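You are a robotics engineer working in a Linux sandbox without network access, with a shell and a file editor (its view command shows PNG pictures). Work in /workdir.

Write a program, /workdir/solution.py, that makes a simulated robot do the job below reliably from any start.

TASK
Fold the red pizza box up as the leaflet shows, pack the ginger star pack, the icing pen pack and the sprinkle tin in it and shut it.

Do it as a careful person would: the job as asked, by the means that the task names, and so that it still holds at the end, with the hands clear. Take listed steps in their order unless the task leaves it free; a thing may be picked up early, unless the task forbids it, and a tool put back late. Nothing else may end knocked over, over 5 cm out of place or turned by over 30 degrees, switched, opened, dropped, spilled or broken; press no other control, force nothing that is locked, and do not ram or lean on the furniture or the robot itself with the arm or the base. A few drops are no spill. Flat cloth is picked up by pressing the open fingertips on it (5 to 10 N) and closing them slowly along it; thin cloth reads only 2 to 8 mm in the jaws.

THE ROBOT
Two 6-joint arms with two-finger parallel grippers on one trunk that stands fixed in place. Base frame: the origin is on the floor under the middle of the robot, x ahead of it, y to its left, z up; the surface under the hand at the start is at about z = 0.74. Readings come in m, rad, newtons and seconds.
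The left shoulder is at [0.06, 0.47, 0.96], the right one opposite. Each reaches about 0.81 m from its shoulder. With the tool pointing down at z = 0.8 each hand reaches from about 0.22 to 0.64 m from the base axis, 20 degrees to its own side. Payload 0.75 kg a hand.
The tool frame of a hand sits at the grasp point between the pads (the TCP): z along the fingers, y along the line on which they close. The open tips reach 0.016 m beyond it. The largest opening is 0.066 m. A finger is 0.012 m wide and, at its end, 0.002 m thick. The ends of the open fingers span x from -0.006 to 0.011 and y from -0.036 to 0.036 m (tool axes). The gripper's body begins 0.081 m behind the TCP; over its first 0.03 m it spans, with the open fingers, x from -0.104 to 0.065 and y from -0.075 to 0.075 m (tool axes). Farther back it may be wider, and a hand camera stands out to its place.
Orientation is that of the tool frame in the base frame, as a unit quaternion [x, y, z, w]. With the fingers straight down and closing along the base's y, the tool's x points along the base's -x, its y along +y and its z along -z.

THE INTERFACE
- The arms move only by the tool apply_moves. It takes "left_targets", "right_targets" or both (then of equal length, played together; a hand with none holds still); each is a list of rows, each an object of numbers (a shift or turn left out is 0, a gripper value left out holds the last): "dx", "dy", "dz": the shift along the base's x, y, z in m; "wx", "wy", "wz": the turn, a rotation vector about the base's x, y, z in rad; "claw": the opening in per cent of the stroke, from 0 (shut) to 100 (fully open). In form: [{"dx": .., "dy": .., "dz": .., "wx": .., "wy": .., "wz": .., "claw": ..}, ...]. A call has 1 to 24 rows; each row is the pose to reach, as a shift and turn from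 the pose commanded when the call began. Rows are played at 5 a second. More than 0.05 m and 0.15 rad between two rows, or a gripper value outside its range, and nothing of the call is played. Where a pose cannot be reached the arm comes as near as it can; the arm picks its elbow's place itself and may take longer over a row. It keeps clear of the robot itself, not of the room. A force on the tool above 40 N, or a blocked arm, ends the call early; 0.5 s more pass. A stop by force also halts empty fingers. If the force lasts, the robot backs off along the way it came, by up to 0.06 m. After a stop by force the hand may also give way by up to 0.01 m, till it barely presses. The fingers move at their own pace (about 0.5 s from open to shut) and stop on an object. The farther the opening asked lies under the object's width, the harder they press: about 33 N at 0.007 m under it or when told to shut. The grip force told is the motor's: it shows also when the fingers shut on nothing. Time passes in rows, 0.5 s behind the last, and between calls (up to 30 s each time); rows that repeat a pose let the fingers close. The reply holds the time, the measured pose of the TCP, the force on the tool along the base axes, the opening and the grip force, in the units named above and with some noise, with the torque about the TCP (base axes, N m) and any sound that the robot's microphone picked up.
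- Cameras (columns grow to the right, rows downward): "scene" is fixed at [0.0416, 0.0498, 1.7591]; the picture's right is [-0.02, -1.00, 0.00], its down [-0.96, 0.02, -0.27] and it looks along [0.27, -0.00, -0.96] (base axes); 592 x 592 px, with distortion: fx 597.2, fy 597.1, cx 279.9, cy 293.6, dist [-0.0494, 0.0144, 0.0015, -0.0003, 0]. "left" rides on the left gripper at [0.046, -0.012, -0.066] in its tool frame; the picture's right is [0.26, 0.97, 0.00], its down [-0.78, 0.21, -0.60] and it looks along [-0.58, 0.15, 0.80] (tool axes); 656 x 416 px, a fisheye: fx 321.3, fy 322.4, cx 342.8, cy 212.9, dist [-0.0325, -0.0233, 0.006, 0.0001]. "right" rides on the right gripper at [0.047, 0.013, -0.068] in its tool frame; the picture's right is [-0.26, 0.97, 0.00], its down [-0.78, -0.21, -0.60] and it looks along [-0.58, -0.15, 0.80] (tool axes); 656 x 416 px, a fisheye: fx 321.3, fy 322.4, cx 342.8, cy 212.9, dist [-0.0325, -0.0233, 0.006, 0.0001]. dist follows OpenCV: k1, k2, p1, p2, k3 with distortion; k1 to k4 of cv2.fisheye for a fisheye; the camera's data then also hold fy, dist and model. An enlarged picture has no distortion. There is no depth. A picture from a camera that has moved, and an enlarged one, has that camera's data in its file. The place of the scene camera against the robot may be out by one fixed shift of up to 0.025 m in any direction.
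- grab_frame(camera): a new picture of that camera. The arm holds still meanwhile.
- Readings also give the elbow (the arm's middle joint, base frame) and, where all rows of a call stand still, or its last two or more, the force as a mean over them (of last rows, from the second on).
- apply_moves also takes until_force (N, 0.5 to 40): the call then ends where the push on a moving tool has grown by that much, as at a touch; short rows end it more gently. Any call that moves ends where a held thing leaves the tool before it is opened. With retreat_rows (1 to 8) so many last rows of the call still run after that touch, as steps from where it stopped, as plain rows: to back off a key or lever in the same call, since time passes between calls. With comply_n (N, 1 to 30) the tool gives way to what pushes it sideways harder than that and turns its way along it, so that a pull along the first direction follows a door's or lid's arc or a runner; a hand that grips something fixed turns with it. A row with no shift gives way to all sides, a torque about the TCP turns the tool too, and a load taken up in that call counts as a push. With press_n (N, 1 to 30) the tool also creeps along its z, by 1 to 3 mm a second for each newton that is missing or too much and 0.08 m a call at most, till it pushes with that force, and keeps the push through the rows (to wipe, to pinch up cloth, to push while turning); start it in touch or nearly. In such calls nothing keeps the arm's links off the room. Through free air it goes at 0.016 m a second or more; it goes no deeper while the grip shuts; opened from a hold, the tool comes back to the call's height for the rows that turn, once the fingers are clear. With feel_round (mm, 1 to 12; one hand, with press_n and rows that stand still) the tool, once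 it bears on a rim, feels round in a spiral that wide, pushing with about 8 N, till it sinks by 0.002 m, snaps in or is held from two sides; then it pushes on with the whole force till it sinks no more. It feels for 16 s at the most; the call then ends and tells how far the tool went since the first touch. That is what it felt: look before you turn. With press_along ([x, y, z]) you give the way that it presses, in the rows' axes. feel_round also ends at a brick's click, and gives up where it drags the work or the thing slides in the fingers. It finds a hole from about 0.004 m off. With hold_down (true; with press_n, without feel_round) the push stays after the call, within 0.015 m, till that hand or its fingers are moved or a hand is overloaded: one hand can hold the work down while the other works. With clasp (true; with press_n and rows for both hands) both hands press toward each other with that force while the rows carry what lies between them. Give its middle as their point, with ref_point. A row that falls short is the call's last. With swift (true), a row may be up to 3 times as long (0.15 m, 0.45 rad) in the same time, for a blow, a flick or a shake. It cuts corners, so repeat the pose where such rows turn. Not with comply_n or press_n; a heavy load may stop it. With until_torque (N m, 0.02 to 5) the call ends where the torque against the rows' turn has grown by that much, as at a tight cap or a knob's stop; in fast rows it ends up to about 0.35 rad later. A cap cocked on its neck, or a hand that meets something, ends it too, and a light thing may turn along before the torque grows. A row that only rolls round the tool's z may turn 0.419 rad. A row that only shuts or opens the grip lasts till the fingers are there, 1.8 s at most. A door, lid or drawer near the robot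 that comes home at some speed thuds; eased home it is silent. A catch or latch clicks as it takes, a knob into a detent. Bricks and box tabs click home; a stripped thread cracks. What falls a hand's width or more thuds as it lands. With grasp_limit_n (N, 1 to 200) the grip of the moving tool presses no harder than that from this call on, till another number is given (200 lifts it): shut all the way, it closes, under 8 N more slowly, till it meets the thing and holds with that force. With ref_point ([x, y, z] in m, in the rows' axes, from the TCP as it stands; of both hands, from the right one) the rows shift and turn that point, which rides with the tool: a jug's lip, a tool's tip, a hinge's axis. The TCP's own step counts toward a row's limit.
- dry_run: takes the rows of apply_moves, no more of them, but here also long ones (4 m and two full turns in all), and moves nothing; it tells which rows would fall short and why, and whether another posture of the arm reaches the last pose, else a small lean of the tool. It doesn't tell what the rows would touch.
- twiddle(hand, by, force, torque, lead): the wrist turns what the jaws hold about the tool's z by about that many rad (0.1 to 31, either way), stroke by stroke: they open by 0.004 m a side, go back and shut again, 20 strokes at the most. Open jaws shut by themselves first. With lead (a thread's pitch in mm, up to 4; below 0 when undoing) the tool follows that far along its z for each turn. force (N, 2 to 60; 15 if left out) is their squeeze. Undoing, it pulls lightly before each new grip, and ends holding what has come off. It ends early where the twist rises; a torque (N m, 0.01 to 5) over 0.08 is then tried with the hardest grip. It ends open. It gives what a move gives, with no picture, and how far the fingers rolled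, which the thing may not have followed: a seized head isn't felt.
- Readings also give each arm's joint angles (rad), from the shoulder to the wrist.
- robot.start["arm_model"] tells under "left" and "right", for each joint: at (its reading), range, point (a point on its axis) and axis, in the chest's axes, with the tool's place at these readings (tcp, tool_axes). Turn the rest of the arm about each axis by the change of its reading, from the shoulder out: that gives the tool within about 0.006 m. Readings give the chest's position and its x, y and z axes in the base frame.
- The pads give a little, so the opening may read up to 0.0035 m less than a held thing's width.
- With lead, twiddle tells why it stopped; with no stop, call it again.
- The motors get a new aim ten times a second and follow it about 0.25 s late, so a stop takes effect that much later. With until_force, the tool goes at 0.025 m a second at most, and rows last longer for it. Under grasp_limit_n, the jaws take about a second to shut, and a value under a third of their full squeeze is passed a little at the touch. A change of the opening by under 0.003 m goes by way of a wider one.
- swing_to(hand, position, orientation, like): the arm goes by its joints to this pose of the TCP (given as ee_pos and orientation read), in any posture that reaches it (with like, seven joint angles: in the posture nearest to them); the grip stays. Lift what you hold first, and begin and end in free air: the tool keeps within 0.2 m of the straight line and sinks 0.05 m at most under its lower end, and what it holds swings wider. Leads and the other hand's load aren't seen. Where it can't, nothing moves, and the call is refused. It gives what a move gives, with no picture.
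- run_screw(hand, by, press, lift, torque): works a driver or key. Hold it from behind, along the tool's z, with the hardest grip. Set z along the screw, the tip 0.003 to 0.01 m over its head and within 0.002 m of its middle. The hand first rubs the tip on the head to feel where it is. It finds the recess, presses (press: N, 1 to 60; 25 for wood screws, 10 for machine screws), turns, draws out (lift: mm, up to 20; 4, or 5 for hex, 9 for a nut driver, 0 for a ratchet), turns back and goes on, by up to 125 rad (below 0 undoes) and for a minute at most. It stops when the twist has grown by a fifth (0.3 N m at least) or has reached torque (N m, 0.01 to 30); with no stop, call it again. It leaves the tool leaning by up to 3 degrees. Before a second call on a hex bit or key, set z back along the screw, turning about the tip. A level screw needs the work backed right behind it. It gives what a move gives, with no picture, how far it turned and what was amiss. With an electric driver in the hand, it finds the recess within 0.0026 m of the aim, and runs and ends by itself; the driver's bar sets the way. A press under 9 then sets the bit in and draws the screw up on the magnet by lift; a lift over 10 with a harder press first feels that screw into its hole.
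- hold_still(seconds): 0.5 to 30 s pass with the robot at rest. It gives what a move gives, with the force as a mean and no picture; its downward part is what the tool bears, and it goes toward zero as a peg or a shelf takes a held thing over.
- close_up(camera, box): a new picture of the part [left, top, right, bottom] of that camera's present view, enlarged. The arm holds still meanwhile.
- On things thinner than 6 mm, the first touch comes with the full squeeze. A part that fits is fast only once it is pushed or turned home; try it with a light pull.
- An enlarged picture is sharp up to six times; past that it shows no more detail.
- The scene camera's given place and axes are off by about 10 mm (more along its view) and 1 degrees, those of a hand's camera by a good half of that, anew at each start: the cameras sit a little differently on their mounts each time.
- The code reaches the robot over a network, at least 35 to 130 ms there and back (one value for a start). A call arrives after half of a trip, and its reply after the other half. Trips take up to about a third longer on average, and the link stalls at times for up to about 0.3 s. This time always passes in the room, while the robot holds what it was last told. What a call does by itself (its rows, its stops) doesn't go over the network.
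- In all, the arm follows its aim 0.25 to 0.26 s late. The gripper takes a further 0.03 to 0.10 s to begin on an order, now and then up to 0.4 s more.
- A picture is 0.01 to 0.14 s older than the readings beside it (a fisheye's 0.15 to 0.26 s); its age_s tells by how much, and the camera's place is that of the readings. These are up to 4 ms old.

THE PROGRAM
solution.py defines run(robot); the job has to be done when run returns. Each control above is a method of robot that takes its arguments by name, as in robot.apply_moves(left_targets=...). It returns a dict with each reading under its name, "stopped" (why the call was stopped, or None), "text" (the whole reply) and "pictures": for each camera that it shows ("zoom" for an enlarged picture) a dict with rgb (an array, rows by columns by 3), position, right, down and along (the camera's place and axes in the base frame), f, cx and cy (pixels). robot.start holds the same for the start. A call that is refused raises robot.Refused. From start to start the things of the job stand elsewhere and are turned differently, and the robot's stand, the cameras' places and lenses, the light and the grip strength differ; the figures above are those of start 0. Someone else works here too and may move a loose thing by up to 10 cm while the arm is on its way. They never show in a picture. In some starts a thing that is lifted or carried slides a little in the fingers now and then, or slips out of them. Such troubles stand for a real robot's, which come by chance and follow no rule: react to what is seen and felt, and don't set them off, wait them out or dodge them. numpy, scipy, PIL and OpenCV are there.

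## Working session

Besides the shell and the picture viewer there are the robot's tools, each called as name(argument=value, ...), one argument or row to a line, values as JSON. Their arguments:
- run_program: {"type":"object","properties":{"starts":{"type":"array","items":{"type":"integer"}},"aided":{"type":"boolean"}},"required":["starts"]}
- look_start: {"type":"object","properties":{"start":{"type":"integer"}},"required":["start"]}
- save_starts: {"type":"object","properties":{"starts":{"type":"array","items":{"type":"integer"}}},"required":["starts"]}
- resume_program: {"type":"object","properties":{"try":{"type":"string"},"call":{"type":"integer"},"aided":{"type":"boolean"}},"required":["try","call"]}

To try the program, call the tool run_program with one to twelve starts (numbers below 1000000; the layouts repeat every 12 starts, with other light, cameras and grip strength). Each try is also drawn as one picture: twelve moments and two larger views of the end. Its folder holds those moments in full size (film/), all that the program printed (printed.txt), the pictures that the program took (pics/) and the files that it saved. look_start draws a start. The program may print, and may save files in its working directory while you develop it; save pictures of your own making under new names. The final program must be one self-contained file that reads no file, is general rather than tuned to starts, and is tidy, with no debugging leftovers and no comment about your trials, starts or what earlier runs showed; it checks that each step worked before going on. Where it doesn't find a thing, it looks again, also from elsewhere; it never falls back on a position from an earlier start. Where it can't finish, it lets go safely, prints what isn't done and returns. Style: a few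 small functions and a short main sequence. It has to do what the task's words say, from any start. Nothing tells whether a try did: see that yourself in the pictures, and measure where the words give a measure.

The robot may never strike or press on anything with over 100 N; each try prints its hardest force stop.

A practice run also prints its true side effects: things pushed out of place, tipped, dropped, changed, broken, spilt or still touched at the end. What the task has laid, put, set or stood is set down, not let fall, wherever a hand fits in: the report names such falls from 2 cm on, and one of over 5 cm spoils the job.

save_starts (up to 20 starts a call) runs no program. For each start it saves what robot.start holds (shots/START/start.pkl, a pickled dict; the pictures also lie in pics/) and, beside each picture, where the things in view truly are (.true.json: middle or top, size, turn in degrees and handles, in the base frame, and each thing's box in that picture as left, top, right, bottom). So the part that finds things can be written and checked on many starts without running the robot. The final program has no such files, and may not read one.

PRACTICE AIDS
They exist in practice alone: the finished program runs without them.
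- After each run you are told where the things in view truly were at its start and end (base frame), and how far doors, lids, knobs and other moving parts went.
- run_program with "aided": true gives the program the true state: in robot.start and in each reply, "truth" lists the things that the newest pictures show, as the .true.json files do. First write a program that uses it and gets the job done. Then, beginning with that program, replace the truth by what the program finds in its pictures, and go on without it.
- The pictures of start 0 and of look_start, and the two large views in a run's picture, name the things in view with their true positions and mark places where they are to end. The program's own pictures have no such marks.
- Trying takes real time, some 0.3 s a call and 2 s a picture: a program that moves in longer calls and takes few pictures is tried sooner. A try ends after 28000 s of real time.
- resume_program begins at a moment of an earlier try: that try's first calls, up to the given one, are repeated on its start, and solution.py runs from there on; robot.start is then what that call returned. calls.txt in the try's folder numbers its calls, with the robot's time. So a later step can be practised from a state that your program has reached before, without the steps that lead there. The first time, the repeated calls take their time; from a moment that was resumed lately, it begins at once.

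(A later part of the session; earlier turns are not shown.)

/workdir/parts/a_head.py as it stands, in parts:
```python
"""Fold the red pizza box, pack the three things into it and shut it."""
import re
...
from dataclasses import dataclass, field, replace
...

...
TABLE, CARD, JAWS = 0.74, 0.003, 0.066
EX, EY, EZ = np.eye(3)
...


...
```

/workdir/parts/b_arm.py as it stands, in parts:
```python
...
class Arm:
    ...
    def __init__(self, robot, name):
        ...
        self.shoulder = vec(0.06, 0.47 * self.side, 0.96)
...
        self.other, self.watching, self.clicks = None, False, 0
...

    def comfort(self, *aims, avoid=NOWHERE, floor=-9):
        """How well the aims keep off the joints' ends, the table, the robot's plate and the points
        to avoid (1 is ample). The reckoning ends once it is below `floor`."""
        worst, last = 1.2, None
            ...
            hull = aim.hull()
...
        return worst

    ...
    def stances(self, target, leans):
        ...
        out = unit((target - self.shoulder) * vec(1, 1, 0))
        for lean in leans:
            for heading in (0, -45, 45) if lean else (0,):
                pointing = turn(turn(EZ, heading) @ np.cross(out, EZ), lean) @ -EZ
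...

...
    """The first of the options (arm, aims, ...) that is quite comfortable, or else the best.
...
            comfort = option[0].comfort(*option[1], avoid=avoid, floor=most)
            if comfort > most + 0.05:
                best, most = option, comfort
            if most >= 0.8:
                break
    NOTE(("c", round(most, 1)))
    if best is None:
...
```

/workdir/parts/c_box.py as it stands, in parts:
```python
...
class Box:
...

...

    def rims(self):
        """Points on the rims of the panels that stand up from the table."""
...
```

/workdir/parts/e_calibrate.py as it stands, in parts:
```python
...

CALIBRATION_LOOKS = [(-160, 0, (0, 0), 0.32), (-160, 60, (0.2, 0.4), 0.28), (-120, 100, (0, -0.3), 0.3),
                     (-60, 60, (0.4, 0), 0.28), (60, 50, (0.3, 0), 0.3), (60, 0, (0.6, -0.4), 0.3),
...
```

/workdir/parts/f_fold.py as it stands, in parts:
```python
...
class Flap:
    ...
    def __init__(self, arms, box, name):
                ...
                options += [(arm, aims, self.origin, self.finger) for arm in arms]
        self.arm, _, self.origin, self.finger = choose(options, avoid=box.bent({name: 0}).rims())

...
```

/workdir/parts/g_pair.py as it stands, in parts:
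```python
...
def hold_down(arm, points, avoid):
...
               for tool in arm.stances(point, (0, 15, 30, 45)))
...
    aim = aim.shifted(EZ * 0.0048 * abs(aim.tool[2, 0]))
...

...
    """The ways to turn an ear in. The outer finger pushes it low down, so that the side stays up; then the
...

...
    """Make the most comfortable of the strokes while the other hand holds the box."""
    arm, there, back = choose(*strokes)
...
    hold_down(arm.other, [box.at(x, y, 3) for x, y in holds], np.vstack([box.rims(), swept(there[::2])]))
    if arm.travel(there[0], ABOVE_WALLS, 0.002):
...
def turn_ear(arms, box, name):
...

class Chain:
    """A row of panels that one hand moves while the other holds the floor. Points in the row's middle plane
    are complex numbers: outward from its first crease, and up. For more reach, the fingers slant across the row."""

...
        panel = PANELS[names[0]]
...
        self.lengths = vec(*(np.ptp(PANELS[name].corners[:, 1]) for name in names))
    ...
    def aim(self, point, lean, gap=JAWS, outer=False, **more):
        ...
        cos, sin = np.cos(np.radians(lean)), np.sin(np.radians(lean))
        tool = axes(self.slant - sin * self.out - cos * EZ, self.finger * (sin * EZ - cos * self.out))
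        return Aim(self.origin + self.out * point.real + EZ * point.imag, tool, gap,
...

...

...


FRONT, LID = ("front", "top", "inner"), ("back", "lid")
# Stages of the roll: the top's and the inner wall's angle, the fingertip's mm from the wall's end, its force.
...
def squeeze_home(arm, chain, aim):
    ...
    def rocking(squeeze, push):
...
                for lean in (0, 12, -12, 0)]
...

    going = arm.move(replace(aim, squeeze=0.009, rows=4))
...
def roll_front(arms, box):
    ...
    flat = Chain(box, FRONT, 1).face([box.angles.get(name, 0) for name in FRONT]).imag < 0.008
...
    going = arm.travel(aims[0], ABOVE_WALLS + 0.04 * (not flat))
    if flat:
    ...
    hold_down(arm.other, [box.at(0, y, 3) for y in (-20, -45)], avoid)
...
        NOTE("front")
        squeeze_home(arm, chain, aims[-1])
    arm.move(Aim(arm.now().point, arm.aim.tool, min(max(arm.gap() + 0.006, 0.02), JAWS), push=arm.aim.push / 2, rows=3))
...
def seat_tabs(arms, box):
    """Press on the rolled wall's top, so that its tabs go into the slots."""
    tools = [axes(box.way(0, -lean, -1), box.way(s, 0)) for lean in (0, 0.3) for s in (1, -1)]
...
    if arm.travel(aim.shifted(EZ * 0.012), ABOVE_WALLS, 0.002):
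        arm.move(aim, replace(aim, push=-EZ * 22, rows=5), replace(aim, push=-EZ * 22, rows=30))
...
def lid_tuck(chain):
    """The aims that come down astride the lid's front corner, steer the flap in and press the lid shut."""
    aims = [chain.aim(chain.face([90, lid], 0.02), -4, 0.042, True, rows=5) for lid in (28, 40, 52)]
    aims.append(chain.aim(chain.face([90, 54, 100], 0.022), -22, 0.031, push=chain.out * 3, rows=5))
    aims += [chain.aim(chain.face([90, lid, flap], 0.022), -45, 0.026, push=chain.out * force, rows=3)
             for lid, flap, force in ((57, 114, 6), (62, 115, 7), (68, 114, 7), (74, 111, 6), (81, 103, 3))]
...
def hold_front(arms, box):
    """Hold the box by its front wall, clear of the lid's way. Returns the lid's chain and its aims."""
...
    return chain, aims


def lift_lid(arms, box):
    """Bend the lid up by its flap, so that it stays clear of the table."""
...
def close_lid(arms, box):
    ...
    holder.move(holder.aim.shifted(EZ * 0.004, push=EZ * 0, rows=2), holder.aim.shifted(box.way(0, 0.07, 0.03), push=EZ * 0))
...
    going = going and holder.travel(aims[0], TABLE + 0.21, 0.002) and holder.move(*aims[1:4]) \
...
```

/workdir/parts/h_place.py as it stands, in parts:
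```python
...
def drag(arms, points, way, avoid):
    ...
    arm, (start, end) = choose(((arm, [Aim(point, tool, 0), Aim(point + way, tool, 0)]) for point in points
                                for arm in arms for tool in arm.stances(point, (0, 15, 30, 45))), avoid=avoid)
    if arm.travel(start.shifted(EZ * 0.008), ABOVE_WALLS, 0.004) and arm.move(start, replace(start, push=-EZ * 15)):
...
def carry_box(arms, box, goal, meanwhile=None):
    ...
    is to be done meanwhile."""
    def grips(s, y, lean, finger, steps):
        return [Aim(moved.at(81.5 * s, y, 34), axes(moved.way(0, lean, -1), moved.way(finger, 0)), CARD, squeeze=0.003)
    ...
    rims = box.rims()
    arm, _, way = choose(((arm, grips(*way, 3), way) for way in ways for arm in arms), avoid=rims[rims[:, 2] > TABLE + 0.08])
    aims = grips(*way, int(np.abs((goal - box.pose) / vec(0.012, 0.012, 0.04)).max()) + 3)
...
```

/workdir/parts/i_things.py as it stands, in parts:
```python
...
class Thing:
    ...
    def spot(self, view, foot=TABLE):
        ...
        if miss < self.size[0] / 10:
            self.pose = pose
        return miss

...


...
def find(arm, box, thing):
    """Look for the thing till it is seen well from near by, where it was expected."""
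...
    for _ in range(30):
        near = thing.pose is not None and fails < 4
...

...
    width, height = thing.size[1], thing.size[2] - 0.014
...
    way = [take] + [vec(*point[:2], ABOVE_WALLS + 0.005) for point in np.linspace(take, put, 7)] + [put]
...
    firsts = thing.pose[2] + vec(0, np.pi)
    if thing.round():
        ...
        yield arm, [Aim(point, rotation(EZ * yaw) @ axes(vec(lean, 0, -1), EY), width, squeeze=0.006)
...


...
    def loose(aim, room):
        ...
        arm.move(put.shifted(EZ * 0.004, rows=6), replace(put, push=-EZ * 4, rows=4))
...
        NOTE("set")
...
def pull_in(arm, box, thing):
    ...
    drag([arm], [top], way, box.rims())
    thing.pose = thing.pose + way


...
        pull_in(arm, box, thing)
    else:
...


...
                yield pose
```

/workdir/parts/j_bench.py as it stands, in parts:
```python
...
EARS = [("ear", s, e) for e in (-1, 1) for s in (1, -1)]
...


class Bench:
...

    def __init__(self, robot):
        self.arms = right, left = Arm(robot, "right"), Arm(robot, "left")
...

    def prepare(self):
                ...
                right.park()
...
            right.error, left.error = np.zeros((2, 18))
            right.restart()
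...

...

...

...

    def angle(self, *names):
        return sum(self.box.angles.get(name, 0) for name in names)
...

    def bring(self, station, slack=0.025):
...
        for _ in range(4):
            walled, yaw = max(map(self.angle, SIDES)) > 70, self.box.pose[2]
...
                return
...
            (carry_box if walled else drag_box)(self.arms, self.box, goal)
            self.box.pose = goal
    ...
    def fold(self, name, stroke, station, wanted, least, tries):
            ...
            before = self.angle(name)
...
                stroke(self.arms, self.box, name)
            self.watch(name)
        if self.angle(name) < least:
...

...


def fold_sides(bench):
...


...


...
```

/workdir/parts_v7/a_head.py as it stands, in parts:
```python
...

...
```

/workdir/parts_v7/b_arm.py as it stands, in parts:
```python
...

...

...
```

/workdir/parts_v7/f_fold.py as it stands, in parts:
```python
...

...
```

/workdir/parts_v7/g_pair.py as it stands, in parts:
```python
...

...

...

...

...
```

```bash
cd /workdir; cp parts_v7/a_head.py parts/a_head.py; cp parts_v7/c_box.py parts/c_box.py; cat > parts/e_table.py <<'E'


# ---------------------------------------------------------------- the table

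FAN = np.stack([np.cos(np.radians(np.arange(0, 360, 2))), np.sin(np.radians(np.arange(0, 360, 2)))])
SHIFTS = np.mgrid[-15:11, -25:11, -10:1].reshape(3, -1).T * vec(0.01, 0.01, np.radians(5))


def room(points, *others):
    """How far the points' convex outline on the table is from the nearest of the others' outlines."""
    reach = (points[:, :2] @ FAN).max(0)
    return min((((other[:, :2] @ FAN).min(0) - reach).max() for other in others), default=1)


class Table:
    """The table as the views of the flat box show it: its near edge and the leaflet that stands on it."""

    def __init__(self, views, box):
        pixels = [view.project(GROUND) for view in views]
        unseen = [~view.sees(p) | (np.linalg.norm(GROUND - view.camera()[0], axis=-1) > 0.6)
                  for view, p in zip(views, pixels)]
        light = np.ma.array([sample(view.rgb.max(-1), p) for view, p in zip(views, pixels)], float, mask=unseen)
        red = np.ma.array([sample(view.redness, p) > 0.15 for view, p in zip(views, pixels)], mask=unseen)
        self.inward, self.edge = self.find_edge(np.log(np.ma.median(light, 0).filled(np.nan) + 10), box)
        self.fixtures = self.find_leaflet(red.mean(0).filled(0) > 0.25, box)

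    @staticmethod
    def find_edge(light, box):
        """The line before the box at which the dark floor gives way to the bright table."""
        slopes, lines = np.stack(np.gradient(light), -1), []
        near = np.isfinite(slopes).all(-1) & (np.abs(GROUND[..., 1]) < 0.3)
        for inward in FAN.T[FAN[0] > 0.5]:
            bins = box.pose[:2] @ inward + np.arange(-0.4, -0.04, CELL)
            steps = np.histogram(GROUND[near, :2] @ inward, bins, weights=slopes[near] @ inward)[0]
            lines += zip(np.convolve(steps, (1, 2, 1), "same"), cycle([inward]), bins + CELL / 2)
        return max(lines, key=lambda line: line[0])[1:]

    def find_leaflet(self, red, box):
        """The outline round the red drawings, with their white border."""
        beside = (GROUND[red, :2] @ FAN - (box.corners()[:, :2] @ FAN).max(0)).max(1) > 0.012
        red[red] = beside & (self.depth(GROUND[red]) > 0.2)
        drawings = cv2.erode(red.astype(np.uint8), np.ones((3, 3)), borderValue=0)
        sheet = cv2.dilate(drawings, cv2.getStructuringElement(cv2.MORPH_ELLIPSE, (15, 15))) > 0
        return [cv2.convexHull(GROUND[sheet, :2].astype(np.float32))[:, 0]] if sheet.any() else []

    def depth(self, points):
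        """How far in from the near edge the points are."""
        return points[..., :2] @ self.inward - self.edge

    def place(self, box, wish, depth, obstacles, turning):
        """The pose nearest to the wish in which the box has room and its middle lies this far in from the edge."""
        shape, best, least = Box(np.zeros(3), box.angles).corners(), wish, np.inf

        def lack(pose, wanted):
            return max(wanted - room(shape @ rotation(EZ * pose[2]).T + pose, *self.fixtures, *obstacles), 0)

        poses = wish + vec(*self.inward, 0) * max(depth - self.depth(wish), 0) + SHIFTS
        costs = np.linalg.norm(SHIFTS * vec(1, 1, 0.15), axis=1)
        allowed = (self.depth(poses) > depth - 0.003) & (turning | (SHIFTS[:, 2] == 0))
        for cost, pose in sorted(zip(costs[allowed], poses[allowed]), key=lambda pair: pair[0]):
            if cost >= least:
                break
            cost += 20 * lack(pose, 0.02)
            if cost < least and (cost := cost + 20 * lack((pose + box.pose) / 2, 0)) < least:
                best, least = pose, cost
        return best
E
python3 - <<'E'
import re
def edit(p,*pairs):
    p='/workdir/parts/'+p; s=open(p).read()
    for a,b in pairs:
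        assert s.count(a)==1,(p,a,s.count(a)); s=s.replace(a,b)
    open(p,'w').write(s)
edit('a_head.py',("from itertools import cycle, product","from itertools import cycle, islice, product"),
 ("EX, EY, EZ = np.eye(3)\n","EX, EY, EZ = np.eye(3)\nNOWHERE = np.zeros((0, 3))\n"))
edit('c_box.py',('''    def rims(self):''','''    def corners(self):
        return np.vstack([PANELS[name].corners @ spin.T + shift for name, (spin, shift) in self.frames().items()])

    def rims(self):'''))
s=open('/workdir/parts/b_arm.py').read()
edit('b_arm.py',("self.error, self.mask, self.obstacles = np.zeros(18), None, np.zeros((0, 3))","self.error, self.mask, self.table = np.zeros(18), None, None"),
 ("avoid=np.zeros((0, 3)), floor=-9):","avoid=NOWHERE, floor=-9):"),
 ("""the robot's plate, the obstacles and
        the points to avoid (1 is ample).""","""the robot's plate and the points
        to avoid (1 is ample)."""),
 ("""            room = [np.min(hull[:, 2]) - TABLE, np.maximum(hull[:, 0] - 0.19, hull[:, 2] - 0.84).min(),
                    aim.distance(self.obstacles), aim.distance(avoid)]
            worst = min(worst, min(room) / 0.015)
""","""            gaps = [np.min(hull[:, 2]) - TABLE, np.maximum(hull[:, 0] - 0.19, hull[:, 2] - 0.84).min(), aim.distance(avoid)]
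            worst = min(worst, min(gaps) / 0.015)
"""),
 (s[s.index("def choose("):s.index('    NOTE(("c"')],'''def choose(*groups, avoid=NOWHERE):
    """The first of the options (arm, aims, ...) that is quite comfortable, or else the best.
    A later group of options counts only if all before it are cramped."""
    best, most = None, -0.5
    for group in groups:
        for option in group if most < 0.4 else ():
            comfort = option[0].comfort(*option[1], avoid=avoid, floor=most)
            if comfort > most + 0.05:
                best, most = option, comfort
            if most >= 0.8:
                break
'''))
edit('f_fold.py',("choose(options, box.bent({name: 0}).rims())","choose(options, avoid=box.bent({name: 0}).rims())"))
edit('h_place.py',("(0, 15, 30, 45))), avoid)","(0, 15, 30, 45))), avoid=avoid)"),("for arm in arms), rims[rims","for arm in arms), avoid=rims[rims"))
s=open('/workdir/parts/g_pair.py').read()
edit('g_pair.py',
 ('''"""Press the box down at one of the points, keeping clear of the points to avoid."""
    options = ((arm, [Aim(point, tool, 0)]) for point in points for tool in arm.stances(point, (0, 15, 30, 45)))
    aim, = choose(options, avoid)[1]''','''"""Press the box down at one of the points that the table bears, keeping clear of the points to avoid."""
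    options = ((arm, [Aim(point, tool, 0)]) for point in points if arm.table.depth(point) > 0.015
               for tool in arm.stances(point, (0, 15, 30, 45)))
    aim, = choose(options, avoid=avoid)[1]'''),
 ("def ear_strokes(arm, box, name, target):","def ear_strokes(arm, box, name, target, leans):"),
 ("    for lean in (15, 25, 35):\n        for outer","    for lean in leans:\n        for outer"),
 ("def stroke(box, strokes):","def stroke(box, *strokes):"),("choose(strokes)","choose(*strokes)"),
 ("""    holds = [box.at(0, y, 3) for y in ((60, 115, 170) if arm.side < 0 else (-60, -110, -200))]
    hold_down(arm.other, holds,""","""    holds = [(0, 60), (0, 115), (0, 170), (20, 35), (-10, 10)] if arm.side < 0 else [(0, -60), (0, -110), (0, -200)]
    hold_down(arm.other, [box.at(x, y, 3) for x, y in holds],"""),
 ("stroke(box, ear_strokes(arms[name[2] > 0], box, name, 164))","stroke(box, *(ear_strokes(arms[name[2] > 0], box, name, 164, leans) for leans in ((15, 25, 35), (45,))))"),
 ('''outward from its first crease, and up."""

    def __init__(self, box, names, finger):''','''outward from its first crease, and up. For more reach, the fingers slant across the row."""

    def __init__(self, box, names, finger, slant=0):'''),
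 ("self.box, self.names, self.finger = box, names, finger","self.box, self.names, self.finger, self.slant = box, names, finger, box.way(slant, 0)"),
 ("tool = axes(-sin * self.out - cos * EZ, self.finger","tool = axes(self.slant - sin * self.out - cos * EZ, self.finger"),
 ('''FRONT, LID = ("front"''','''def choose_chain(arm, box, names, path, avoid=NOWHERE):
    """The chain in whose grasp the arm follows the path most comfortably, and the aims of that path."""
    def options(slant):
        for finger in (1, -1):
            chain = Chain(box, names, finger, slant)
            aims = path(chain)
            yield arm, aims[::1 + len(aims) // 25], chain, aims

    return choose(*map(options, (0, 0.25, 0.5)), avoid=avoid)[2:]


FRONT, LID = ("front"'''),
 (s[s.index("    chains = [Chain(box.bent(dict(zip(FRONT, (6"):s.index("    going = arm.travel(aims[0], ABOVE_WALLS + 0.04")],
  '''    arm, (chain, aims) = arms[1], choose_chain(arms[1], box.bent(dict(zip(FRONT, (6, 3, 3))) if flat else {}), FRONT, front_path)
'''),
 (s[s.index("    for part in (aims[1:-25]"):s.index("        squeeze_home(arm, chain, aims[-1])")],'''    if going and arm.move(*aims[1:]):
        NOTE("front")
'''),
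 ('''        return [Aim(aim.tip(), turn(np.cross(EZ, chain.out), lean) @ aim.tool, aim.gap, 0, -EZ * push, squeeze, 4)
                for lean in (0, 12, -12, 0)]
''','''        aims = [Aim(aim.tip(), turn(np.cross(EZ, chain.out), lean) @ aim.tool, aim.gap, 0, -EZ * push, squeeze, 4)
                for lean in (0, 12, -12, 0)]
        return [rocked for rocked in aims if arm.comfort(rocked) > -0.5]
'''),
 ('''    tools = [axes(box.way(0, -lean, -1), box.way(s, 0)) for lean in (0, 0.3) for s in (1, -1)]
    arm, (aim,) = choose((arms[1], [Aim(box.at(0, 82, 56), tool, 0.05)]) for tool in tools)
''','''    tools = [axes(box.way(0, -lean, -1), box.way(s, 0)) for lean in (0, 0.3) for s in (1, -1)]
    points = [point for point in (box.at(x, 82, 56) for x in (0, 20, 40)) if arms[1].table.depth(point) > 0]
    arm, (aim,) = choose((arms[1], [Aim(point, tool, 0.05)]) for point in points for tool in tools)
'''),
 (s[s.index("    chains = [Chain(box, LID, finger)"):s.index("    return chain, aims\n\n\ndef lift_lid")],
  '''    chain, aims = choose_chain(arms[0], box, LID, lid_push)
    avoid = np.vstack([swept(aims[-3:]), chain.space((90, 30), (90, 45), (90, 55))])
    hold_down(arms[1], [box.at(x, 83, 56) for x in (0, 20, 40, 60)], avoid)
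'''),
 ('''    aims = choose(((holder, lid_tuck(Chain(box, LID + ("flap",), finger))) for finger in (1, -1)), swept([arm.aim]))[1]''',
  '''    aims = choose_chain(holder, box, LID + ("flap",), lid_tuck, swept([arm.aim]))[1]'''))
s=open('/workdir/parts/i_things.py').read()
edit('i_things.py',
 ('''            self.pose = pose
        return miss
''','''            self.pose = pose
        return miss

    def guess(self, views):
        """Take the middlemost of the places where the views show the thing."""
        poses = [self.pose for view in views if self.spot(view) < 0.003]
        self.pose = min(poses, key=lambda pose: np.linalg.norm((poses - pose)[:, :2], axis=1).sum(), default=None)
'''),
 ('''    places, fails = [(0.45, 0.28), box.pose[:2], (0.62, 0.25), (0.3, 0.35), (0.5, 0.05), (0.5, 0.5), (0.3, 0.15)], 0
    far = cycle(product((0, 5, 10), places))
''','''    places = [(0.45, 0.28), (0.62, 0.25), (0.3, 0.35), (0.55, 0.05), (0.5, 0.5), (0.3, 0.15)] * vec(1, arm.side)
    far, fails = cycle(product((0, 5, 10), [box.pose[:2], *places])), 0
'''),
 (s[s.index("def grips("):s.index("    firsts = thing.pose[2] + vec(0, np.pi)")],'''def grips(arm, box, thing, goal):
    """The ways to take the thing across its width, carry it level and set it down at the goal: the arm and its aims."""
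    width, height = thing.size[1], thing.size[2] - 0.014
    take, put = (vec(*pose[:2], box.ground(pose) + height) for pose in (thing.pose, goal))
    way = [take] + [vec(*point[:2], ABOVE_WALLS + 0.005) for point in np.linspace(take, put, 7)] + [put]
    lasts = goal[2] + np.pi * (vec(0, 1) - thing.round() / 2)
'''),
 ('''                    for point, yaw in zip(way, yaws)]


def transfer(arm, box, thing, aims):
    """Pick the thing up, carry it over the wall and set it down on the box's floor."""''','''                    for point, yaw in zip(way, yaws)], goal


def transfer(arm, box, thing, aims, goal):
    """Pick the thing up, carry it higher than the box's walls and set it down."""'''),
 ("thing.pose = vec(*put.point[:2], box.pose[2])","thing.pose = goal"),
 ('''    thing.pose = thing.pose + way
''','''    thing.pose = thing.pose + way


def move_thing(arm, box, thing, goals):
    """Carry the thing to one of the goals, or first pull it into reach."""
    options = [option for goal in goals for option in grips(arm, box, thing, goal)]
    if options and all(arm.comfort(*aims[:2]) < 0.15 for _, aims, _ in options):
        pull_in(arm, box, thing)
    else:
        transfer(arm, box, thing, *choose(options, avoid=box.rims())[1:])


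def free_spots(arm, thing, taken):
    """The poses within easy reach in which the thing would lie on the table clear of what is taken, the nearest first."""
    points = GROUND[::3, ::3, :2].reshape(-1, 2)
    points = points[np.linalg.norm(points - arm.shoulder[:2], axis=1) < 0.63]
    for point in sorted(points, key=lambda point: np.linalg.norm(point - thing.pose[:2])):
        for pose in (vec(*point, yaw) for yaw in np.radians(np.arange(0, 180, 30))):
            corners = thing.corners(pose)
            if arm.table.depth(corners).min() > 0.03 and room(corners, *taken) > 0.025:
                yield pose
'''))
s=open('/workdir/parts/j_bench.py').read()
edit('j_bench.py',
 (s[s.index("SIDE_STATIONS, PRESS"):s.index("\n\nclass Bench")],'''# Where the hands work best on the box (x, y), and how far in from the table's edge its middle has to lie.
SIDE_STATIONS, PRESS_STATION = [(0.39, -0.14, 0.1), (0.412, -0.14, 0.1)], (0.405, -0.125, 0.07)
FRONT_STATION, LID_STATION = (0.395, -0.04, 0.05), (0.4, 0.06, 0.06)
'''),
 ('"""The two arms, right and left, and the box as it was seen last."""','"""The two arms, right and left, the table, and the box and the things yet to pack as they were seen last."""'),
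 ("right.other, left.other, self.box = left, right, None","right.other, left.other = left, right\n        self.table, self.box, self.things = None, None, things()"),
 ('''                if calibrate(left, self.box, survey(left)[1], 1e-5) and self.see() > 0.8:
                    return
''','''                more = survey(left)[1]
                if calibrate(left, self.box, more, 1e-5) and self.see() > 0.8:
                    return self.chart(views + more)
'''),
 ('''    def angle(self''','''    def chart(self, views):
        self.table = self.arms[0].table = self.arms[1].table = Table(views, self.box)
        for thing in self.things:
            thing.guess(views)

    def obstacles(self, but=None):
        """The corners of the things that lie outside the box."""
        return [thing.corners(thing.pose) for thing in self.things
                if thing is not but and thing.pose is not None and self.box.ground(thing.pose) == TABLE]

    def nearer_arm(self, thing):
        return self.arms[thing.pose is None or bool(thing.pose[1] > 0.03)]

    def angle(self'''),
 (s[s.index("    def bring("):s.index("            (carry_box if walled")],'''    def bring(self, station, slack=0.025):
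        """Move the box as near to the station as there is room, unless it is about there. While flat it is not turned."""
        for _ in range(4):
            walled, yaw = max(map(self.angle, SIDES)) > 70, self.box.pose[2]
            wish = vec(*station[:2], 0) + (0 if walled else vec(max(-0.1 * np.sin(yaw), 0), 0, yaw))
            goal = self.table.place(self.box, wish, station[2], self.obstacles(), walled)
            cramped = self.table.depth(goal) < 0.08
            off = [np.linalg.norm(self.box.at(0, y) - Box(goal).at(0, y)) for y in (0, -200)]
            if max(off) < slack and not (cramped and off[0] > 0.01):
                return
            NOTE(("goal", *goal))
'''),
 ('''            stroke(self.arms, self.box, name)
''','''            with suppress(Failed):
                stroke(self.arms, self.box, name)
'''),
 ('''def fold_sides(bench):''','''def clear_way(bench):
    """Set aside the things that lie where both hands will work on the box."""
    places = [bench.table.place(bench.box, vec(x, y, 0), depth, [], True) for x, y, depth in (PRESS_STATION, FRONT_STATION)]
    needed = [Box(place, bench.box.angles).corners() for place in places]
    for thing in 3 * bench.things:
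        if thing.pose is not None and room(thing.corners(thing.pose), *needed) < 0.015:
            arm = bench.nearer_arm(thing)
            find(arm, bench.box, thing)
            if room(thing.corners(thing.pose), *needed) < 0.015:
                taken = [*needed, bench.box.corners(), *bench.table.fixtures, *bench.obstacles(thing)]
                move_thing(arm, bench.box, thing, islice(free_spots(arm, thing, taken), 10))
                find(arm, bench.box, thing)


def fold_sides(bench):'''),
 ('''        bench.fold(name, raise_flap, station, 76, 60, 14)
''','''        bench.fold(name, raise_flap, station, 76, 60, 14)
    clear_way(bench)
'''),
 ('''    arm = bench.arms[1]
    for attempt in range(10):
        bench.watch()
        bench.bring(LID_STATION, 0.015)''','''    arm = bench.nearer_arm(thing)
    for attempt in range(10):
        bench.watch()
        bench.bring(LID_STATION if arm.side > 0 else PRESS_STATION, 0.015)'''),
 ('"""Move the thing till it is seen lying in its row."""','"""Move the thing till it is seen lying in its row. A pack is set down behind it, where the fingers have room."""'),
 ("        options = list(grips(arm, box, thing))\n",""),
 (s[s.index("        elif any(arm.comfort(aims[0], aims[1])"):s.index('    raise Failed(f"the {thing.name} does not lie')],'''        else:
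            move_thing(arm, box, thing, [vec(*box.at(0, thing.row - (0 if thing.round() else 20))[:2], box.pose[2])])
'''),
 ('''    for thing in things():
        pack(bench, thing)
''','''    while bench.things:
        pack(bench, bench.things[0])
        bench.things.pop(0)
'''))
edit('a_head.py',("import re\n","import re\nfrom contextlib import suppress\n"))
# debug helpers
p='/workdir/src/dbg.py'; s=open(p).read()
s=s.replace("if 'G' in globals() and G.bench:\n        G.thing","if 'G' in globals() and G.bench and not QUIET:\n        G.thing")
s=s.replace("def announce(name):","""QUIET=[]
_chart=Bench.chart
def _c(self,views):
    QUIET.append(1); _chart(self,views); QUIET.clear()
    log('table %.3f %.0f'%(self.table.edge,np.degrees(np.arctan2(*self.table.inward[::-1]))),[t.pose is not None and t.pose.round(3).tolist() for t in self.things])
Bench.chart=_c
def announce(name):""")
open(p,'w').write(s)
p='/workdir/tmp/dry.py'; s=open(p).read()
s=s.replace("def transfer(arm,box,thing,aims): _tr(arm,box,thing,aims)\n","")
s=s.replace("rb=Fake(N)","""charts=pickle.load(open('/workdir/tmp/charts.pkl','rb'))
def chart(self,views):
    T=Table.__new__(Table); T.inward,T.edge,T.fixtures=charts[N%12]; self.table=self.arms[0].table=self.arms[1].table=T
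    for th in self.things: th.spot(None) if th.name in TT else 0
Bench.chart=chart
u,n_=vec(.731,.682,0),vec(.682,-.731,0)
if N%12==8: LEAF=np.array([vec(.534,-.526,TABLE)+u*a+n_*(-.097+.193*t)+EZ*.265*t for a in np.linspace(-.21,.21,22) for t in np.linspace(0,1,16)])
_adv=Arm.advance; worst=[1]
def adv(self,aim):
    _adv(self,aim)
    if N%12==8:
        d=aim.distance(LEAF)
        if d<.02 and d<worst[0]-.003: print(' <LEAF %.0f>'%(d*1e3),end='')
        worst[0]=min(d,worst[0]) if d<.02 else 1
Arm.advance=adv
rb=Fake(N)""")
open(p,'w').write(s)
E
cat > tmp/mkcharts.py <<'E'
import sys; sys.path.insert(0,'/workdir/tmp')
from load import *
out={}
for name in ['054_start8']+['053_start%d'%n for n in(72,73,74,75,76,77,78,79,81,82,83)]:
    views,box=calib_views(Run(name)); T=Table(views,box); out[int(name.split('start')[1])%12]=(T.inward,T.edge,T.fixtures); print(name,T.inward,T.edge,T.fixtures[0].min(0))
pickle.dump(out,open('/workdir/tmp/charts.pkl','wb'))
E
python3 tmp/mkcharts.py; ./mk.sh log; time python3 tmp/dry.py 8 | cut -c1-170 | grep -v '^     '
```

```text
054_start8 [ 0.7193 -0.6947] 0.27731084470347056 [ 0.35  -0.796]
053_start72 [1. 0.] 0.189111682117016 [ 0.63 -0.28]
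053_start73 [1. 0.] 0.2767249757151891 [ 0.702 -0.184]
053_start74 [1. 0.] 0.2301338330738531 [ 0.626 -0.264]
053_start75 [1. 0.] 0.22857081115359407 [ 0.662 -0.236]
053_start76 [1. 0.] 0.21388360189828387 [ 0.638 -0.204]
053_start77 [1. 0.] 0.22475333022376487 [ 0.646 -0.344]
053_start78 [1. 0.] 0.2798928820986665 [ 0.65  -0.312]
053_start79 [1. 0.] 0.27366331606266997 [ 0.606 -0.392]
053_start81 [1. 0.] 0.2771159407655706 [ 0.65  -0.392]
053_start82 [1. 0.] 0.2209786297959388 [ 0.618 -0.272]
053_start83 [1. 0.] 0.22748282194312425 [ 0.642 -0.256]
began 07:39:27
 <LEAF 18> <LEAF 13> <LEAF 19> <LEAF 15> => #0 t123 q0.90 422 -311 -50 
 [goal 0.367 -0.33 -0.873]drag_box <LEAF 14> => #1 t141 q0.90 367 -330 -50 
raise_flap side- c0 w64 G19, l0 w61 G21, => #2 t187 q0.90 367 -330 -50 side-=20
raise_flap side- c0 w60 G15, l0 w54 G19, => #3 t233 q0.90 367 -330 -50 side-=40
raise_flap side- o0 w15 G0, => #4 t279 q0.90 367 -330 -50 side-=83
 [goal 0.282 -0.27 -0.262]carry_box [c 0.3] => #5 t323 q0.90 282 -270 -15 
raise_flap side+ c0 w64 G19, l0 w61 G21, => #6 t356 q0.90 282 -270 -15 side+=20
raise_flap side+ c0 w60 G15, l0 w54 G19, => #7 t389 q0.90 282 -270 -15 side+=40
raise_flap side+ o0 w15 G0, => #8 t421 q0.90 282 -270 -15 side+=83
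 [saw 1] [c 0.7]
transfer
transfer
press_side side- [c 0.1] <NEAR 12> <NEAR -1> <NEAR -1>
press_side side+ [c 0.3] <NEAR 14> <NEAR 12> <NEAR 12>
 [goal 0.406 -0.0507 0]carry_box => #12 t661 q0.90 406 -51 0 
turn_ear ear+- [c 0.7]
turn_ear ear-- [c 0.7]
turn_ear ear++ [c 0.5]
turn_ear ear-+
roll_front [c 0.6]carry_box [c 0.5]
roll_front [c 0.6] [c 0.5]
roll_front [c 0.6] [c 0.5]
seat_tabs
 [goal 0.446 -0.0234 -0.262]carry_box => #21 t1154 q0.90 446 -23 -15 
raise_flap wing+ c0 w55 G19, l0 w52 G21, => #22 t1186 q0.90 446 -23 -15 wing+=20
raise_flap wing+ c0 w52 G15, l0 w46 G19, => #23 t1219 q0.90 446 -23 -15 wing+=40
 [goal 0.456 -0.0134 -0.262]carry_box => #24 t1243 q0.90 456 -13 -15 
raise_flap wing+ o0 w12 G0, => #25 t1275 q0.90 456 -13 -15 wing+=83
 [goal 0.466 -0.00339 -0.175]carry_box => #26 t1300 q0.90 466 -3 -10 
raise_flap wing+ o0 w13 G0, d0 w13 G0, => #27 t1340 q0.90 466 -3 -10 wing+=83
raise_flap wing+ o0 w13 G0, d0 w13 G0, => #28 t1380 q0.90 466 -3 -10 wing+=83
raise_flap wing+ o0 w13 G0, d0 w13 G0, => #29 t1420 q0.90 466 -3 -10 wing+=83
raise_flap wing- c0 w55 G19, l0 w52 G21, => #30 t1445 q0.90 466 -3 -10 wing-=20
raise_flap wing- c0 w52 G15, l0 w46 G19, => #31 t1469 q0.90 466 -3 -10 wing-=40
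raise_flap wing- o0 w15 G0, => #32 t1493 q0.90 466 -3 -10 wing-=83
raise_flap wing- o0 w14 G0, d0 w14 G0, => #33 t1528 q0.90 466 -3 -10 wing-=83
raise_flap wing- o0 w14 G0, d0 w14 G0, => #34 t1562 q0.90 466 -3 -10 wing-=83
raise_flap wing- o0 w14 G0, d0 w14 G0, => #35 t1596 q0.90 466 -3 -10 wing-=83
raise_flap wing+ o0 w14 G0, d0 w14 G0, => #36 t1636 q0.90 466 -3 -10 wing+=83
raise_flap wing+ o0 w14 G0, d0 w14 G0, => #37 t1676 q0.90 466 -3 -10 wing+=83
raise_flap wing- o0 w14 G0, d0 w14 G0, => #38 t1711 q0.90 466 -3 -10 wing-=83
raise_flap wing- o0 w14 G0, d0 w14 G0, => #39 t1745 q0.90 466 -3 -10 wing-=83
raise_flap flap c0 w55 G19, l0 w53 G21, => #40 t1770 q0.90 466 -3 -10 flap=20
raise_flap flap c0 w52 G15, l0 w46 G19, => #41 t1795 q0.90 466 -3 -10 flap=40
raise_flap flap o0 w16 G0, => #42 t1820 q0.90 466 -3 -10 flap=83

pack ginger star pack => #43 t1820 q0.90 466 -3 -10 
 [goal 0.405 -0.125 -0.0873]carry_box => #44 t1843 q0.90 405 -125 -5 
 [saw 1] [lies 166 283 33 91]
pull_in [c 0.2] => #45 t1865 q0.90 405 -125 -5 
 [saw 1] [lies 111 229 -11 47] [c 0.4]
transfer
 [saw 1] [lies -58 58 -6 46]
nudge
 [saw 1] [lies -58 58 14 66]
pack icing pen pack => #48 t1969 q0.90 405 -125 -5 
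 [saw 1] [lies 144 256 -49 -2] [c 0.4]
transfer
 [saw 1] [lies -55 55 -44 -7]
nudge
 [saw 1] [lies -55 55 -24 14]
pack sprinkle tin => #51 t2055 q0.90 405 -125 -5 
 [saw 1] [lies 159 205 -122 -77]
transfer
 [saw 1] [lies -23 23 -79 -33] [goal 0.466 -0.00339 0]carry_box => #53 t2118 q0.90 466 -3 0 
lift_lid
close_lid
EXC Failed('the hands cannot get there')
Stopped, because the hands cannot get there. Not done: shutting the lid.

END t2232 real28    
874 calls 2231.6000000000013
real	0m29.177s
user	0m29.211s
sys	0m0.188s
```

```bash
cd /workdir; python3 - <<'E'
def edit(p,*pairs):
    p='/workdir/parts/'+p; s=open(p).read()
    for a,b in pairs:
        assert s.count(a)==1,(p,a,s.count(a)); s=s.replace(a,b)
    open(p,'w').write(s)
edit('e_table.py',("allowed = (self.depth(poses) > depth - 0.003) & (turning","allowed = (self.depth(poses) > depth - 0.003) & (poses[:, 0] > 0.33) & (turning"))
edit('j_bench.py',('''            cramped = self.table.depth(goal) < 0.08
            off = [np.linalg.norm(self.box.at(0, y) - Box(goal).at(0, y)) for y in (0, -200)]
            if max(off) < slack and not (cramped and off[0] > 0.01):
''','''            off = max(np.linalg.norm(self.box.at(0, y) - Box(goal).at(0, y)) for y in (0, -200))
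            depths = self.table.depth(np.array([goal, self.box.pose]))
            if off < slack and (depths.min() > 0.07 or np.ptp(depths) < 0.009):
'''))
edit('e_calibrate.py',("(-120, 100, (0, -0.3), 0.3)","(-120, 90, (0.1, -0.05), 0.3)"))
E
cat > tmp/edit.py <<'E'
def edit(p,*pairs):
    p='/workdir/parts/'+p if '/' not in p else '/workdir/'+p; s=open(p).read()
    for a,b in pairs:
        if isinstance(a,tuple): a=s[s.index(a[0]):s.index(a[1],s.index(a[0]))]
        assert s.count(a)==1,(p,a,s.count(a)); s=s.replace(a,b)
    open(p,'w').write(s)
E
./mk.sh log; python3 tmp/dry.py 8 | sed 's/^     [a-z]* .*F\[[^]]*\]//' | grep -v '^ *$' | cut -c1-170 | head -32
cat > tmp/t8.py <<'E'
import sys; sys.path.insert(0,'/workdir/tmp')
from load import *
m=Mock(8); R,L=Arm(m,'right'),Arm(m,'left'); R.other,L.other=L,R
A={**{("side",s):88 for s in(1,-1)},**{('ear',s,e):88 for s in(1,-1) for e in(1,-1)},'front':90,'top':90,'inner':90,('wing',1):90,('wing',-1):90,'flap':80,'back':16}
for pose in (.466,-.003,0),(.466,-.003,.17),(.44,-.03,0),(.44,-.03,.17),(.4,.06,0):
    b=Box(vec(*pose),A); print(pose)
    for sl in 0,.25,.5,.75:
        for f in 1,-1: print('  ',sl,f,' '.join('%4.1f'%L.comfort(a) for a in lid_tuck(Chain(b,LID+('flap',),f,sl))))
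E
python3 tmp/t8.py
```

```text
began 07:40:40
 <LEAF 18> <LEAF 13> <LEAF 19> <LEAF 15> => #0 t121 q0.90 422 -311 -50 
 [goal 0.367 -0.33 -0.873]drag_box <LEAF 14> => #1 t139 q0.90 367 -330 -50 
raise_flap side- c0 w64 G19, l0 w61 G21, => #2 t185 q0.90 367 -330 -50 side-=20
raise_flap side- c0 w60 G15, l0 w54 G19, => #3 t231 q0.90 367 -330 -50 side-=40
raise_flap side- o0 w15 G0, => #4 t278 q0.90 367 -330 -50 side-=83
 [goal 0.332 -0.31 -0.611]carry_box => #5 t318 q0.90 332 -310 -35 
raise_flap side+ c0 w64 G19, l0 w61 G21, => #6 t349 q0.90 332 -310 -35 side+=20
raise_flap side+ c0 w60 G15, l0 w54 G19, => #7 t380 q0.90 332 -310 -35 side+=40
raise_flap side+ o0 w15 G0, => #8 t410 q0.90 332 -310 -35 side+=83
 [saw 1] [c 0.7]
transfer
   [saw 1] [saw 1]
transfer
   <LEAF 20>
   [saw 1] [goal 0.395 -0.115 -0.0873]carry_box => #9 t514 q0.90 395 -115 -5 
press_side side- [c 0.1] <NEAR 12> <NEAR -1> <NEAR -1>
 <NEAR -1> <NEAR -1>
 <NEAR 13> <NEAR 11> => #10 t571 q0.90 395 -115 -5 side-=88
press_side side+ [c 0.3] <NEAR 14> <NEAR 12> <NEAR 12>
 <NEAR 12> <NEAR 12>
 <NEAR 4> <NEAR 4> => #11 t629 q0.90 395 -115 -5 side+=88
 [goal 0.406 -0.0507 0]carry_box => #12 t650 q0.90 406 -51 0 
turn_ear ear+- [c 0.7]
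 => #13 t697 q0.90 406 -51 0 ear+-=88
turn_ear ear-- [c 0.7]
 => #14 t749 q0.90 406 -51 0 ear--=88
turn_ear ear++ [c 0.5]
 => #15 t807 q0.90 406 -51 0 ear++=88
turn_ear ear-+
 => #16 t850 q0.90 406 -51 0 ear-+=88
roll_front [c 0.6]carry_box [c 0.5]
(0.466, -0.003, 0)
   0 1 -9.0 -9.0  0.1  1.2  1.2  1.2  1.2  1.2  1.2  0.7  0.7
   0 -1 -9.0 -9.0  0.4  1.2 -0.4 -0.3 -0.2  0.0  0.3  0.8  0.8
   0.25 1 -0.7  0.9  1.2  1.2  0.9  0.9  0.8  0.8  0.8  1.2  1.2
   0.25 -1 -0.1  1.0  1.2  1.2 -0.1  0.1  0.5  0.8  0.7  1.2  1.2
   0.5 1  1.1  1.2  1.2  1.2 -0.1 -0.1 -0.0  0.1  0.2  1.2  1.2
   0.5 -1  1.2  1.2  1.2  1.1 -0.2 -0.1 -0.1  0.0  0.1  1.2  1.2
   0.75 1  1.2  1.2  1.2  0.9 -1.2 -1.6 -1.8 -2.0 -2.2  1.2  1.2
   0.75 -1  1.2  1.2  1.2  0.9 -1.0 -1.4 -1.7 -1.9 -2.0  1.2  1.2
(0.466, -0.003, 0.17)
   0 1 -9.0 -9.0  0.5  1.2  1.2  1.2  1.2  1.2  1.2  0.9  0.8
   0 -1 -9.0 -9.0  0.7  1.2 -0.1 -0.4 -0.3 -0.1  0.3  0.9  0.9
   0.25 1 -9.0  0.7  1.2  1.2  0.3  0.2  0.2  0.2  0.2  1.2  1.2
   0.25 -1 -9.0  0.9  1.2  1.2 -0.2 -0.3  0.2  0.2  0.2  1.2  1.2
   0.5 1  0.6  1.2  1.2  1.2 -0.6 -0.9 -1.8 -2.1 -2.3  1.2  1.2
   0.5 -1  0.7  1.2  1.2  1.2 -0.5 -0.6 -1.5 -1.9 -2.1  1.2  1.2
   0.75 1  1.2  1.2  1.2  1.2 -0.2  0.2  0.4  0.2 -0.2  1.2  1.2
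   0.75 -1  1.2  1.2  1.2  1.2  0.4  0.4  0.5  0.2 -0.1  1.2  1.2
(0.44, -0.03, 0)
   0 1 -9.0 -9.0 -0.0  1.2  1.2  1.2  1.2  1.2  1.2  0.7  0.6
   0 -1 -9.0 -9.0  0.3  1.2 -0.3 -0.5 -0.3 -0.1  0.2  0.8  0.7
   0.25 1 -9.0  0.6  1.2  1.2  0.7  0.7  0.6  0.6  0.6  1.2  1.1
   0.25 -1 -9.0  0.8  1.2  1.2 -0.4 -0.1  0.4  0.5  0.5  1.2  1.2
   0.5 1  0.7  1.2  1.2  1.2 -0.4 -0.3 -0.2 -0.1 -0.5  1.2  1.2
   0.5 -1  0.9  1.2  1.2  1.2 -0.4 -0.3 -0.2 -0.4 -0.8  1.2  1.2
   0.75 1  1.2  1.2  1.2  1.1 -0.0 -0.3 -0.8 -1.1 -1.4  1.2  1.2
   0.75 -1  1.2  1.2  1.2  1.1  0.0 -0.3 -0.7 -1.0 -1.3  1.2  1.2
(0.44, -0.03, 0.17)
   0 1 -9.0 -9.0  0.4  1.2  1.2  1.2  1.1  1.1  1.0  0.8  0.8
   0 -1 -9.0 -9.0  0.6  1.2  0.0 -0.2 -0.5 -0.2  0.2  0.9  0.8
   0.25 1 -9.0  0.5  1.2  1.2  0.1  0.0 -0.0 -0.0  0.0  1.2  1.1
   0.25 -1 -9.0  0.6  1.2  1.2  0.0 -0.3 -0.1 -0.1 -0.0  1.2  1.1
   0.5 1  0.1  1.2  1.2  1.2 -0.3 -0.3 -0.2 -0.6 -1.1  1.2  1.2
   0.5 -1  0.2  1.2  1.2  1.2 -0.3 -0.3 -0.2 -0.5 -1.0  1.2  1.2
   0.75 1  0.8  1.2  1.2  1.2 -0.3 -0.2  0.2  0.6  0.4  1.2  1.2
   0.75 -1  0.9  1.2  1.2  1.2  0.5  0.6  0.6  0.7  0.5  1.2  1.2
(0.4, 0.06, 0)
   0 1  1.2  1.2  1.2  1.2  1.2  1.2  1.2  1.2  1.2  1.2  1.2
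   0 -1  1.2  1.2  1.2  1.2  0.4  0.6  0.8  1.0  1.2  1.2  1.2
   0.25 1  1.2  1.2  1.2  1.2  0.8  0.8  0.8  0.8  0.9  1.2  1.2
   0.25 -1  1.2  1.2  1.2  1.2  0.7  0.7  0.8  0.8  0.9  1.2  1.2
   0.5 1  1.2  1.2  1.2  0.6  0.1 -0.0 -0.3 -0.6 -0.8  1.2  1.2
   0.5 -1  1.2  1.2  1.2  0.6 -0.0 -0.3 -0.6 -0.8 -0.9  1.2  1.2
   0.75 1  1.2  1.2  1.2  0.6 -1.7 -1.9 -2.0 -2.1 -2.2  1.2  1.2
   0.75 -1  1.2  1.2  1.2  0.6 -1.6 -1.7 -1.9 -2.0 -2.1  1.2  1.2
```

```bash
cd /workdir; python3 - <<'E'
import sys; sys.path.insert(0,'tmp')
from edit import edit
edit('g_pair.py',('''    holds = [(0, 60), (0, 115), (0, 170), (20, 35), (-10, 10)] if arm.side < 0 else [(0, -60), (0, -110), (0, -200)]
''','''    holds = [(0, -60), (0, -110), (0, -200)]
    if arm.side < 0:
        holds = [(0, 60), (0, 115), (0, 170), (45, 125), (70, 125), (20, 35), (-10, 10)]
'''),
('''for lid in (28, 40, 52)]
''','''for lid in (28, 40, 52)]
    chain = Chain(chain.box, chain.names, chain.finger)
'''))
edit('tmp/dry.py',("print(' <LEAF %.0f>'%(d*1e3),end='')","print(' <LEAF %.0f %s %s>'%(d*1e3,self.name[0],aim.point.round(2)),end='')"))
E
./mk.sh log; python3 tmp/dry.py 8 | sed 's/^     [a-z]* .*F\[[^]]*\]//' | grep -v '^ *$' | grep -v '^raise_flap' | cut -c1-220; python3 tmp/dry.py 3 | sed 's/^     [a-z]* .*F\[[^]]*\]//' | grep -v '^ *$' | grep 'NEAR\|goal\|EXC\|\[c\|box is'| cut -c1-170
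```

```text
began 07:41:27
 <LEAF 18 r [ 0.37 -0.5   0.93]> <LEAF 13 r [ 0.37 -0.5   0.93]> <LEAF 19 r [ 0.37 -0.5   0.94]> <LEAF 15 r [ 0.37 -0.5   0.94]> => #0 t121 q0.90 422 -311 -50 
 [goal 0.367 -0.33 -0.873]drag_box <LEAF 14 r [ 0.38 -0.51  0.94]> => #1 t139 q0.90 367 -330 -50 
 [goal 0.332 -0.31 -0.611]carry_box => #5 t318 q0.90 332 -310 -35 
 [saw 1] [c 0.7]
transfer
   [saw 1] [saw 1]
transfer
   <LEAF 20 r [ 0.58 -0.24  0.76]>
   [saw 1] [goal 0.395 -0.115 -0.0873]carry_box => #9 t514 q0.90 395 -115 -5 
press_side side-
 => #10 t560 q0.90 395 -115 -5 side-=88
press_side side+ [c 0.7]
 => #11 t626 q0.90 395 -115 -5 side+=88
 [goal 0.406 -0.0507 0]carry_box => #12 t647 q0.90 406 -51 0 
turn_ear ear+- [c 0.7]
 => #13 t694 q0.90 406 -51 0 ear+-=88
turn_ear ear-- [c 0.7]
 => #14 t746 q0.90 406 -51 0 ear--=88
turn_ear ear++ [c 0.5]
 => #15 t804 q0.90 406 -51 0 ear++=88
turn_ear ear-+
 => #16 t847 q0.90 406 -51 0 ear-+=88
roll_front [c 0.6]carry_box [c 0.5]
 => #17 t945 q0.90 406 -51 0 front=40 top=20 inner=6
roll_front [c 0.6] [c 0.5]
 => #18 t1025 q0.90 406 -51 0 front=52 top=56 inner=35
roll_front [c 0.6] [c 0.5]
 => #19 t1082 q0.90 406 -51 0 front=90 top=80 inner=99
seat_tabs
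 => #20 t1113 q0.90 406 -51 0 front=90 top=80 inner=99
 [goal 0.446 -0.0234 -0.262]carry_box => #21 t1140 q0.90 446 -23 -15 
 [goal 0.466 -0.00339 -0.175]carry_box => #25 t1261 q0.90 466 -3 -10 
pack ginger star pack => #42 t1782 q0.90 466 -3 -10 
 [goal 0.405 -0.125 -0.0873]carry_box => #43 t1805 q0.90 405 -125 -5 
 [saw 1] [lies 166 283 33 91]
pull_in [c 0.2] => #44 t1827 q0.90 405 -125 -5 
 [saw 1] [lies 111 229 -11 47] [c 0.4]
transfer
   => #45 t1874 q0.90 405 -125 -5 
 [saw 1] [lies -58 58 -6 46]
nudge
   => #46 t1901 q0.90 405 -125 -5 
 [saw 1] [lies -58 58 14 66]
pack icing pen pack => #47 t1930 q0.90 405 -125 -5 
 [saw 1] [lies 144 256 -49 -2] [c 0.4]
transfer
   => #48 t1975 q0.90 405 -125 -5 
 [saw 1] [lies -55 55 -44 -7]
nudge
   => #49 t2002 q0.90 405 -125 -5 
 [saw 1] [lies -55 55 -24 14]
pack sprinkle tin => #50 t2016 q0.90 405 -125 -5 
 [saw 1] [lies 159 205 -122 -77]
transfer
   => #51 t2049 q0.90 405 -125 -5 
 [saw 1] [lies -23 23 -79 -33] [goal 0.466 -0.00339 0]carry_box => #52 t2080 q0.90 466 -3 0 
lift_lid
 => #53 t2140 q0.90 466 -3 0 back=14 lid=4
close_lid
 [c 0.7]
Stopped, because the left arm finds no way to [0.464 0.173 1.06 ]. Not done: shutting the lid.
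END t2240 real26    
878 calls 2240.4000000000005
 [goal 0.39 -0.14 0.541]drag_box => #1 t136 q0.90 390 -140 31 
 [goal 0.412 -0.14 0]carry_box => #5 t225 q0.90 412 -140 0 
 [goal 0.395 -0.04 0]carry_box => #11 t464 q0.90 395 -40 0 
turn_ear ear++ [c 0.6]
roll_frontcarry_box [c 0.5] <NEAR 9> <NEAR 12>
 <NEAR 12>
 <NEAR 12>
 <NEAR 12>
 <NEAR 12>
 <NEAR 12> => #16 t773 q0.90 395 -40 0 front=40 top=20 inner=6
roll_front [c 0.5] <NEAR 9> <NEAR 12>
 <NEAR 12>
 <NEAR 12>
 <NEAR 12>
 <NEAR 12>
 <NEAR 12> => #17 t846 q0.90 395 -40 0 front=52 top=56 inner=35
roll_front [c 0.5] <NEAR 12>
 <NEAR 12>
 <NEAR 12>
 <NEAR 12>
 <NEAR 12>
 <NEAR 12> => #18 t896 q0.90 395 -40 0 front=90 top=80 inner=99
 [goal 0.4 0.06 0]carry_box => #20 t949 q0.90 400 60 0 
 [saw 1] [lies -23 23 -79 -33]lift_lid [c 0.6]
The box is folded, packed and shut.
```

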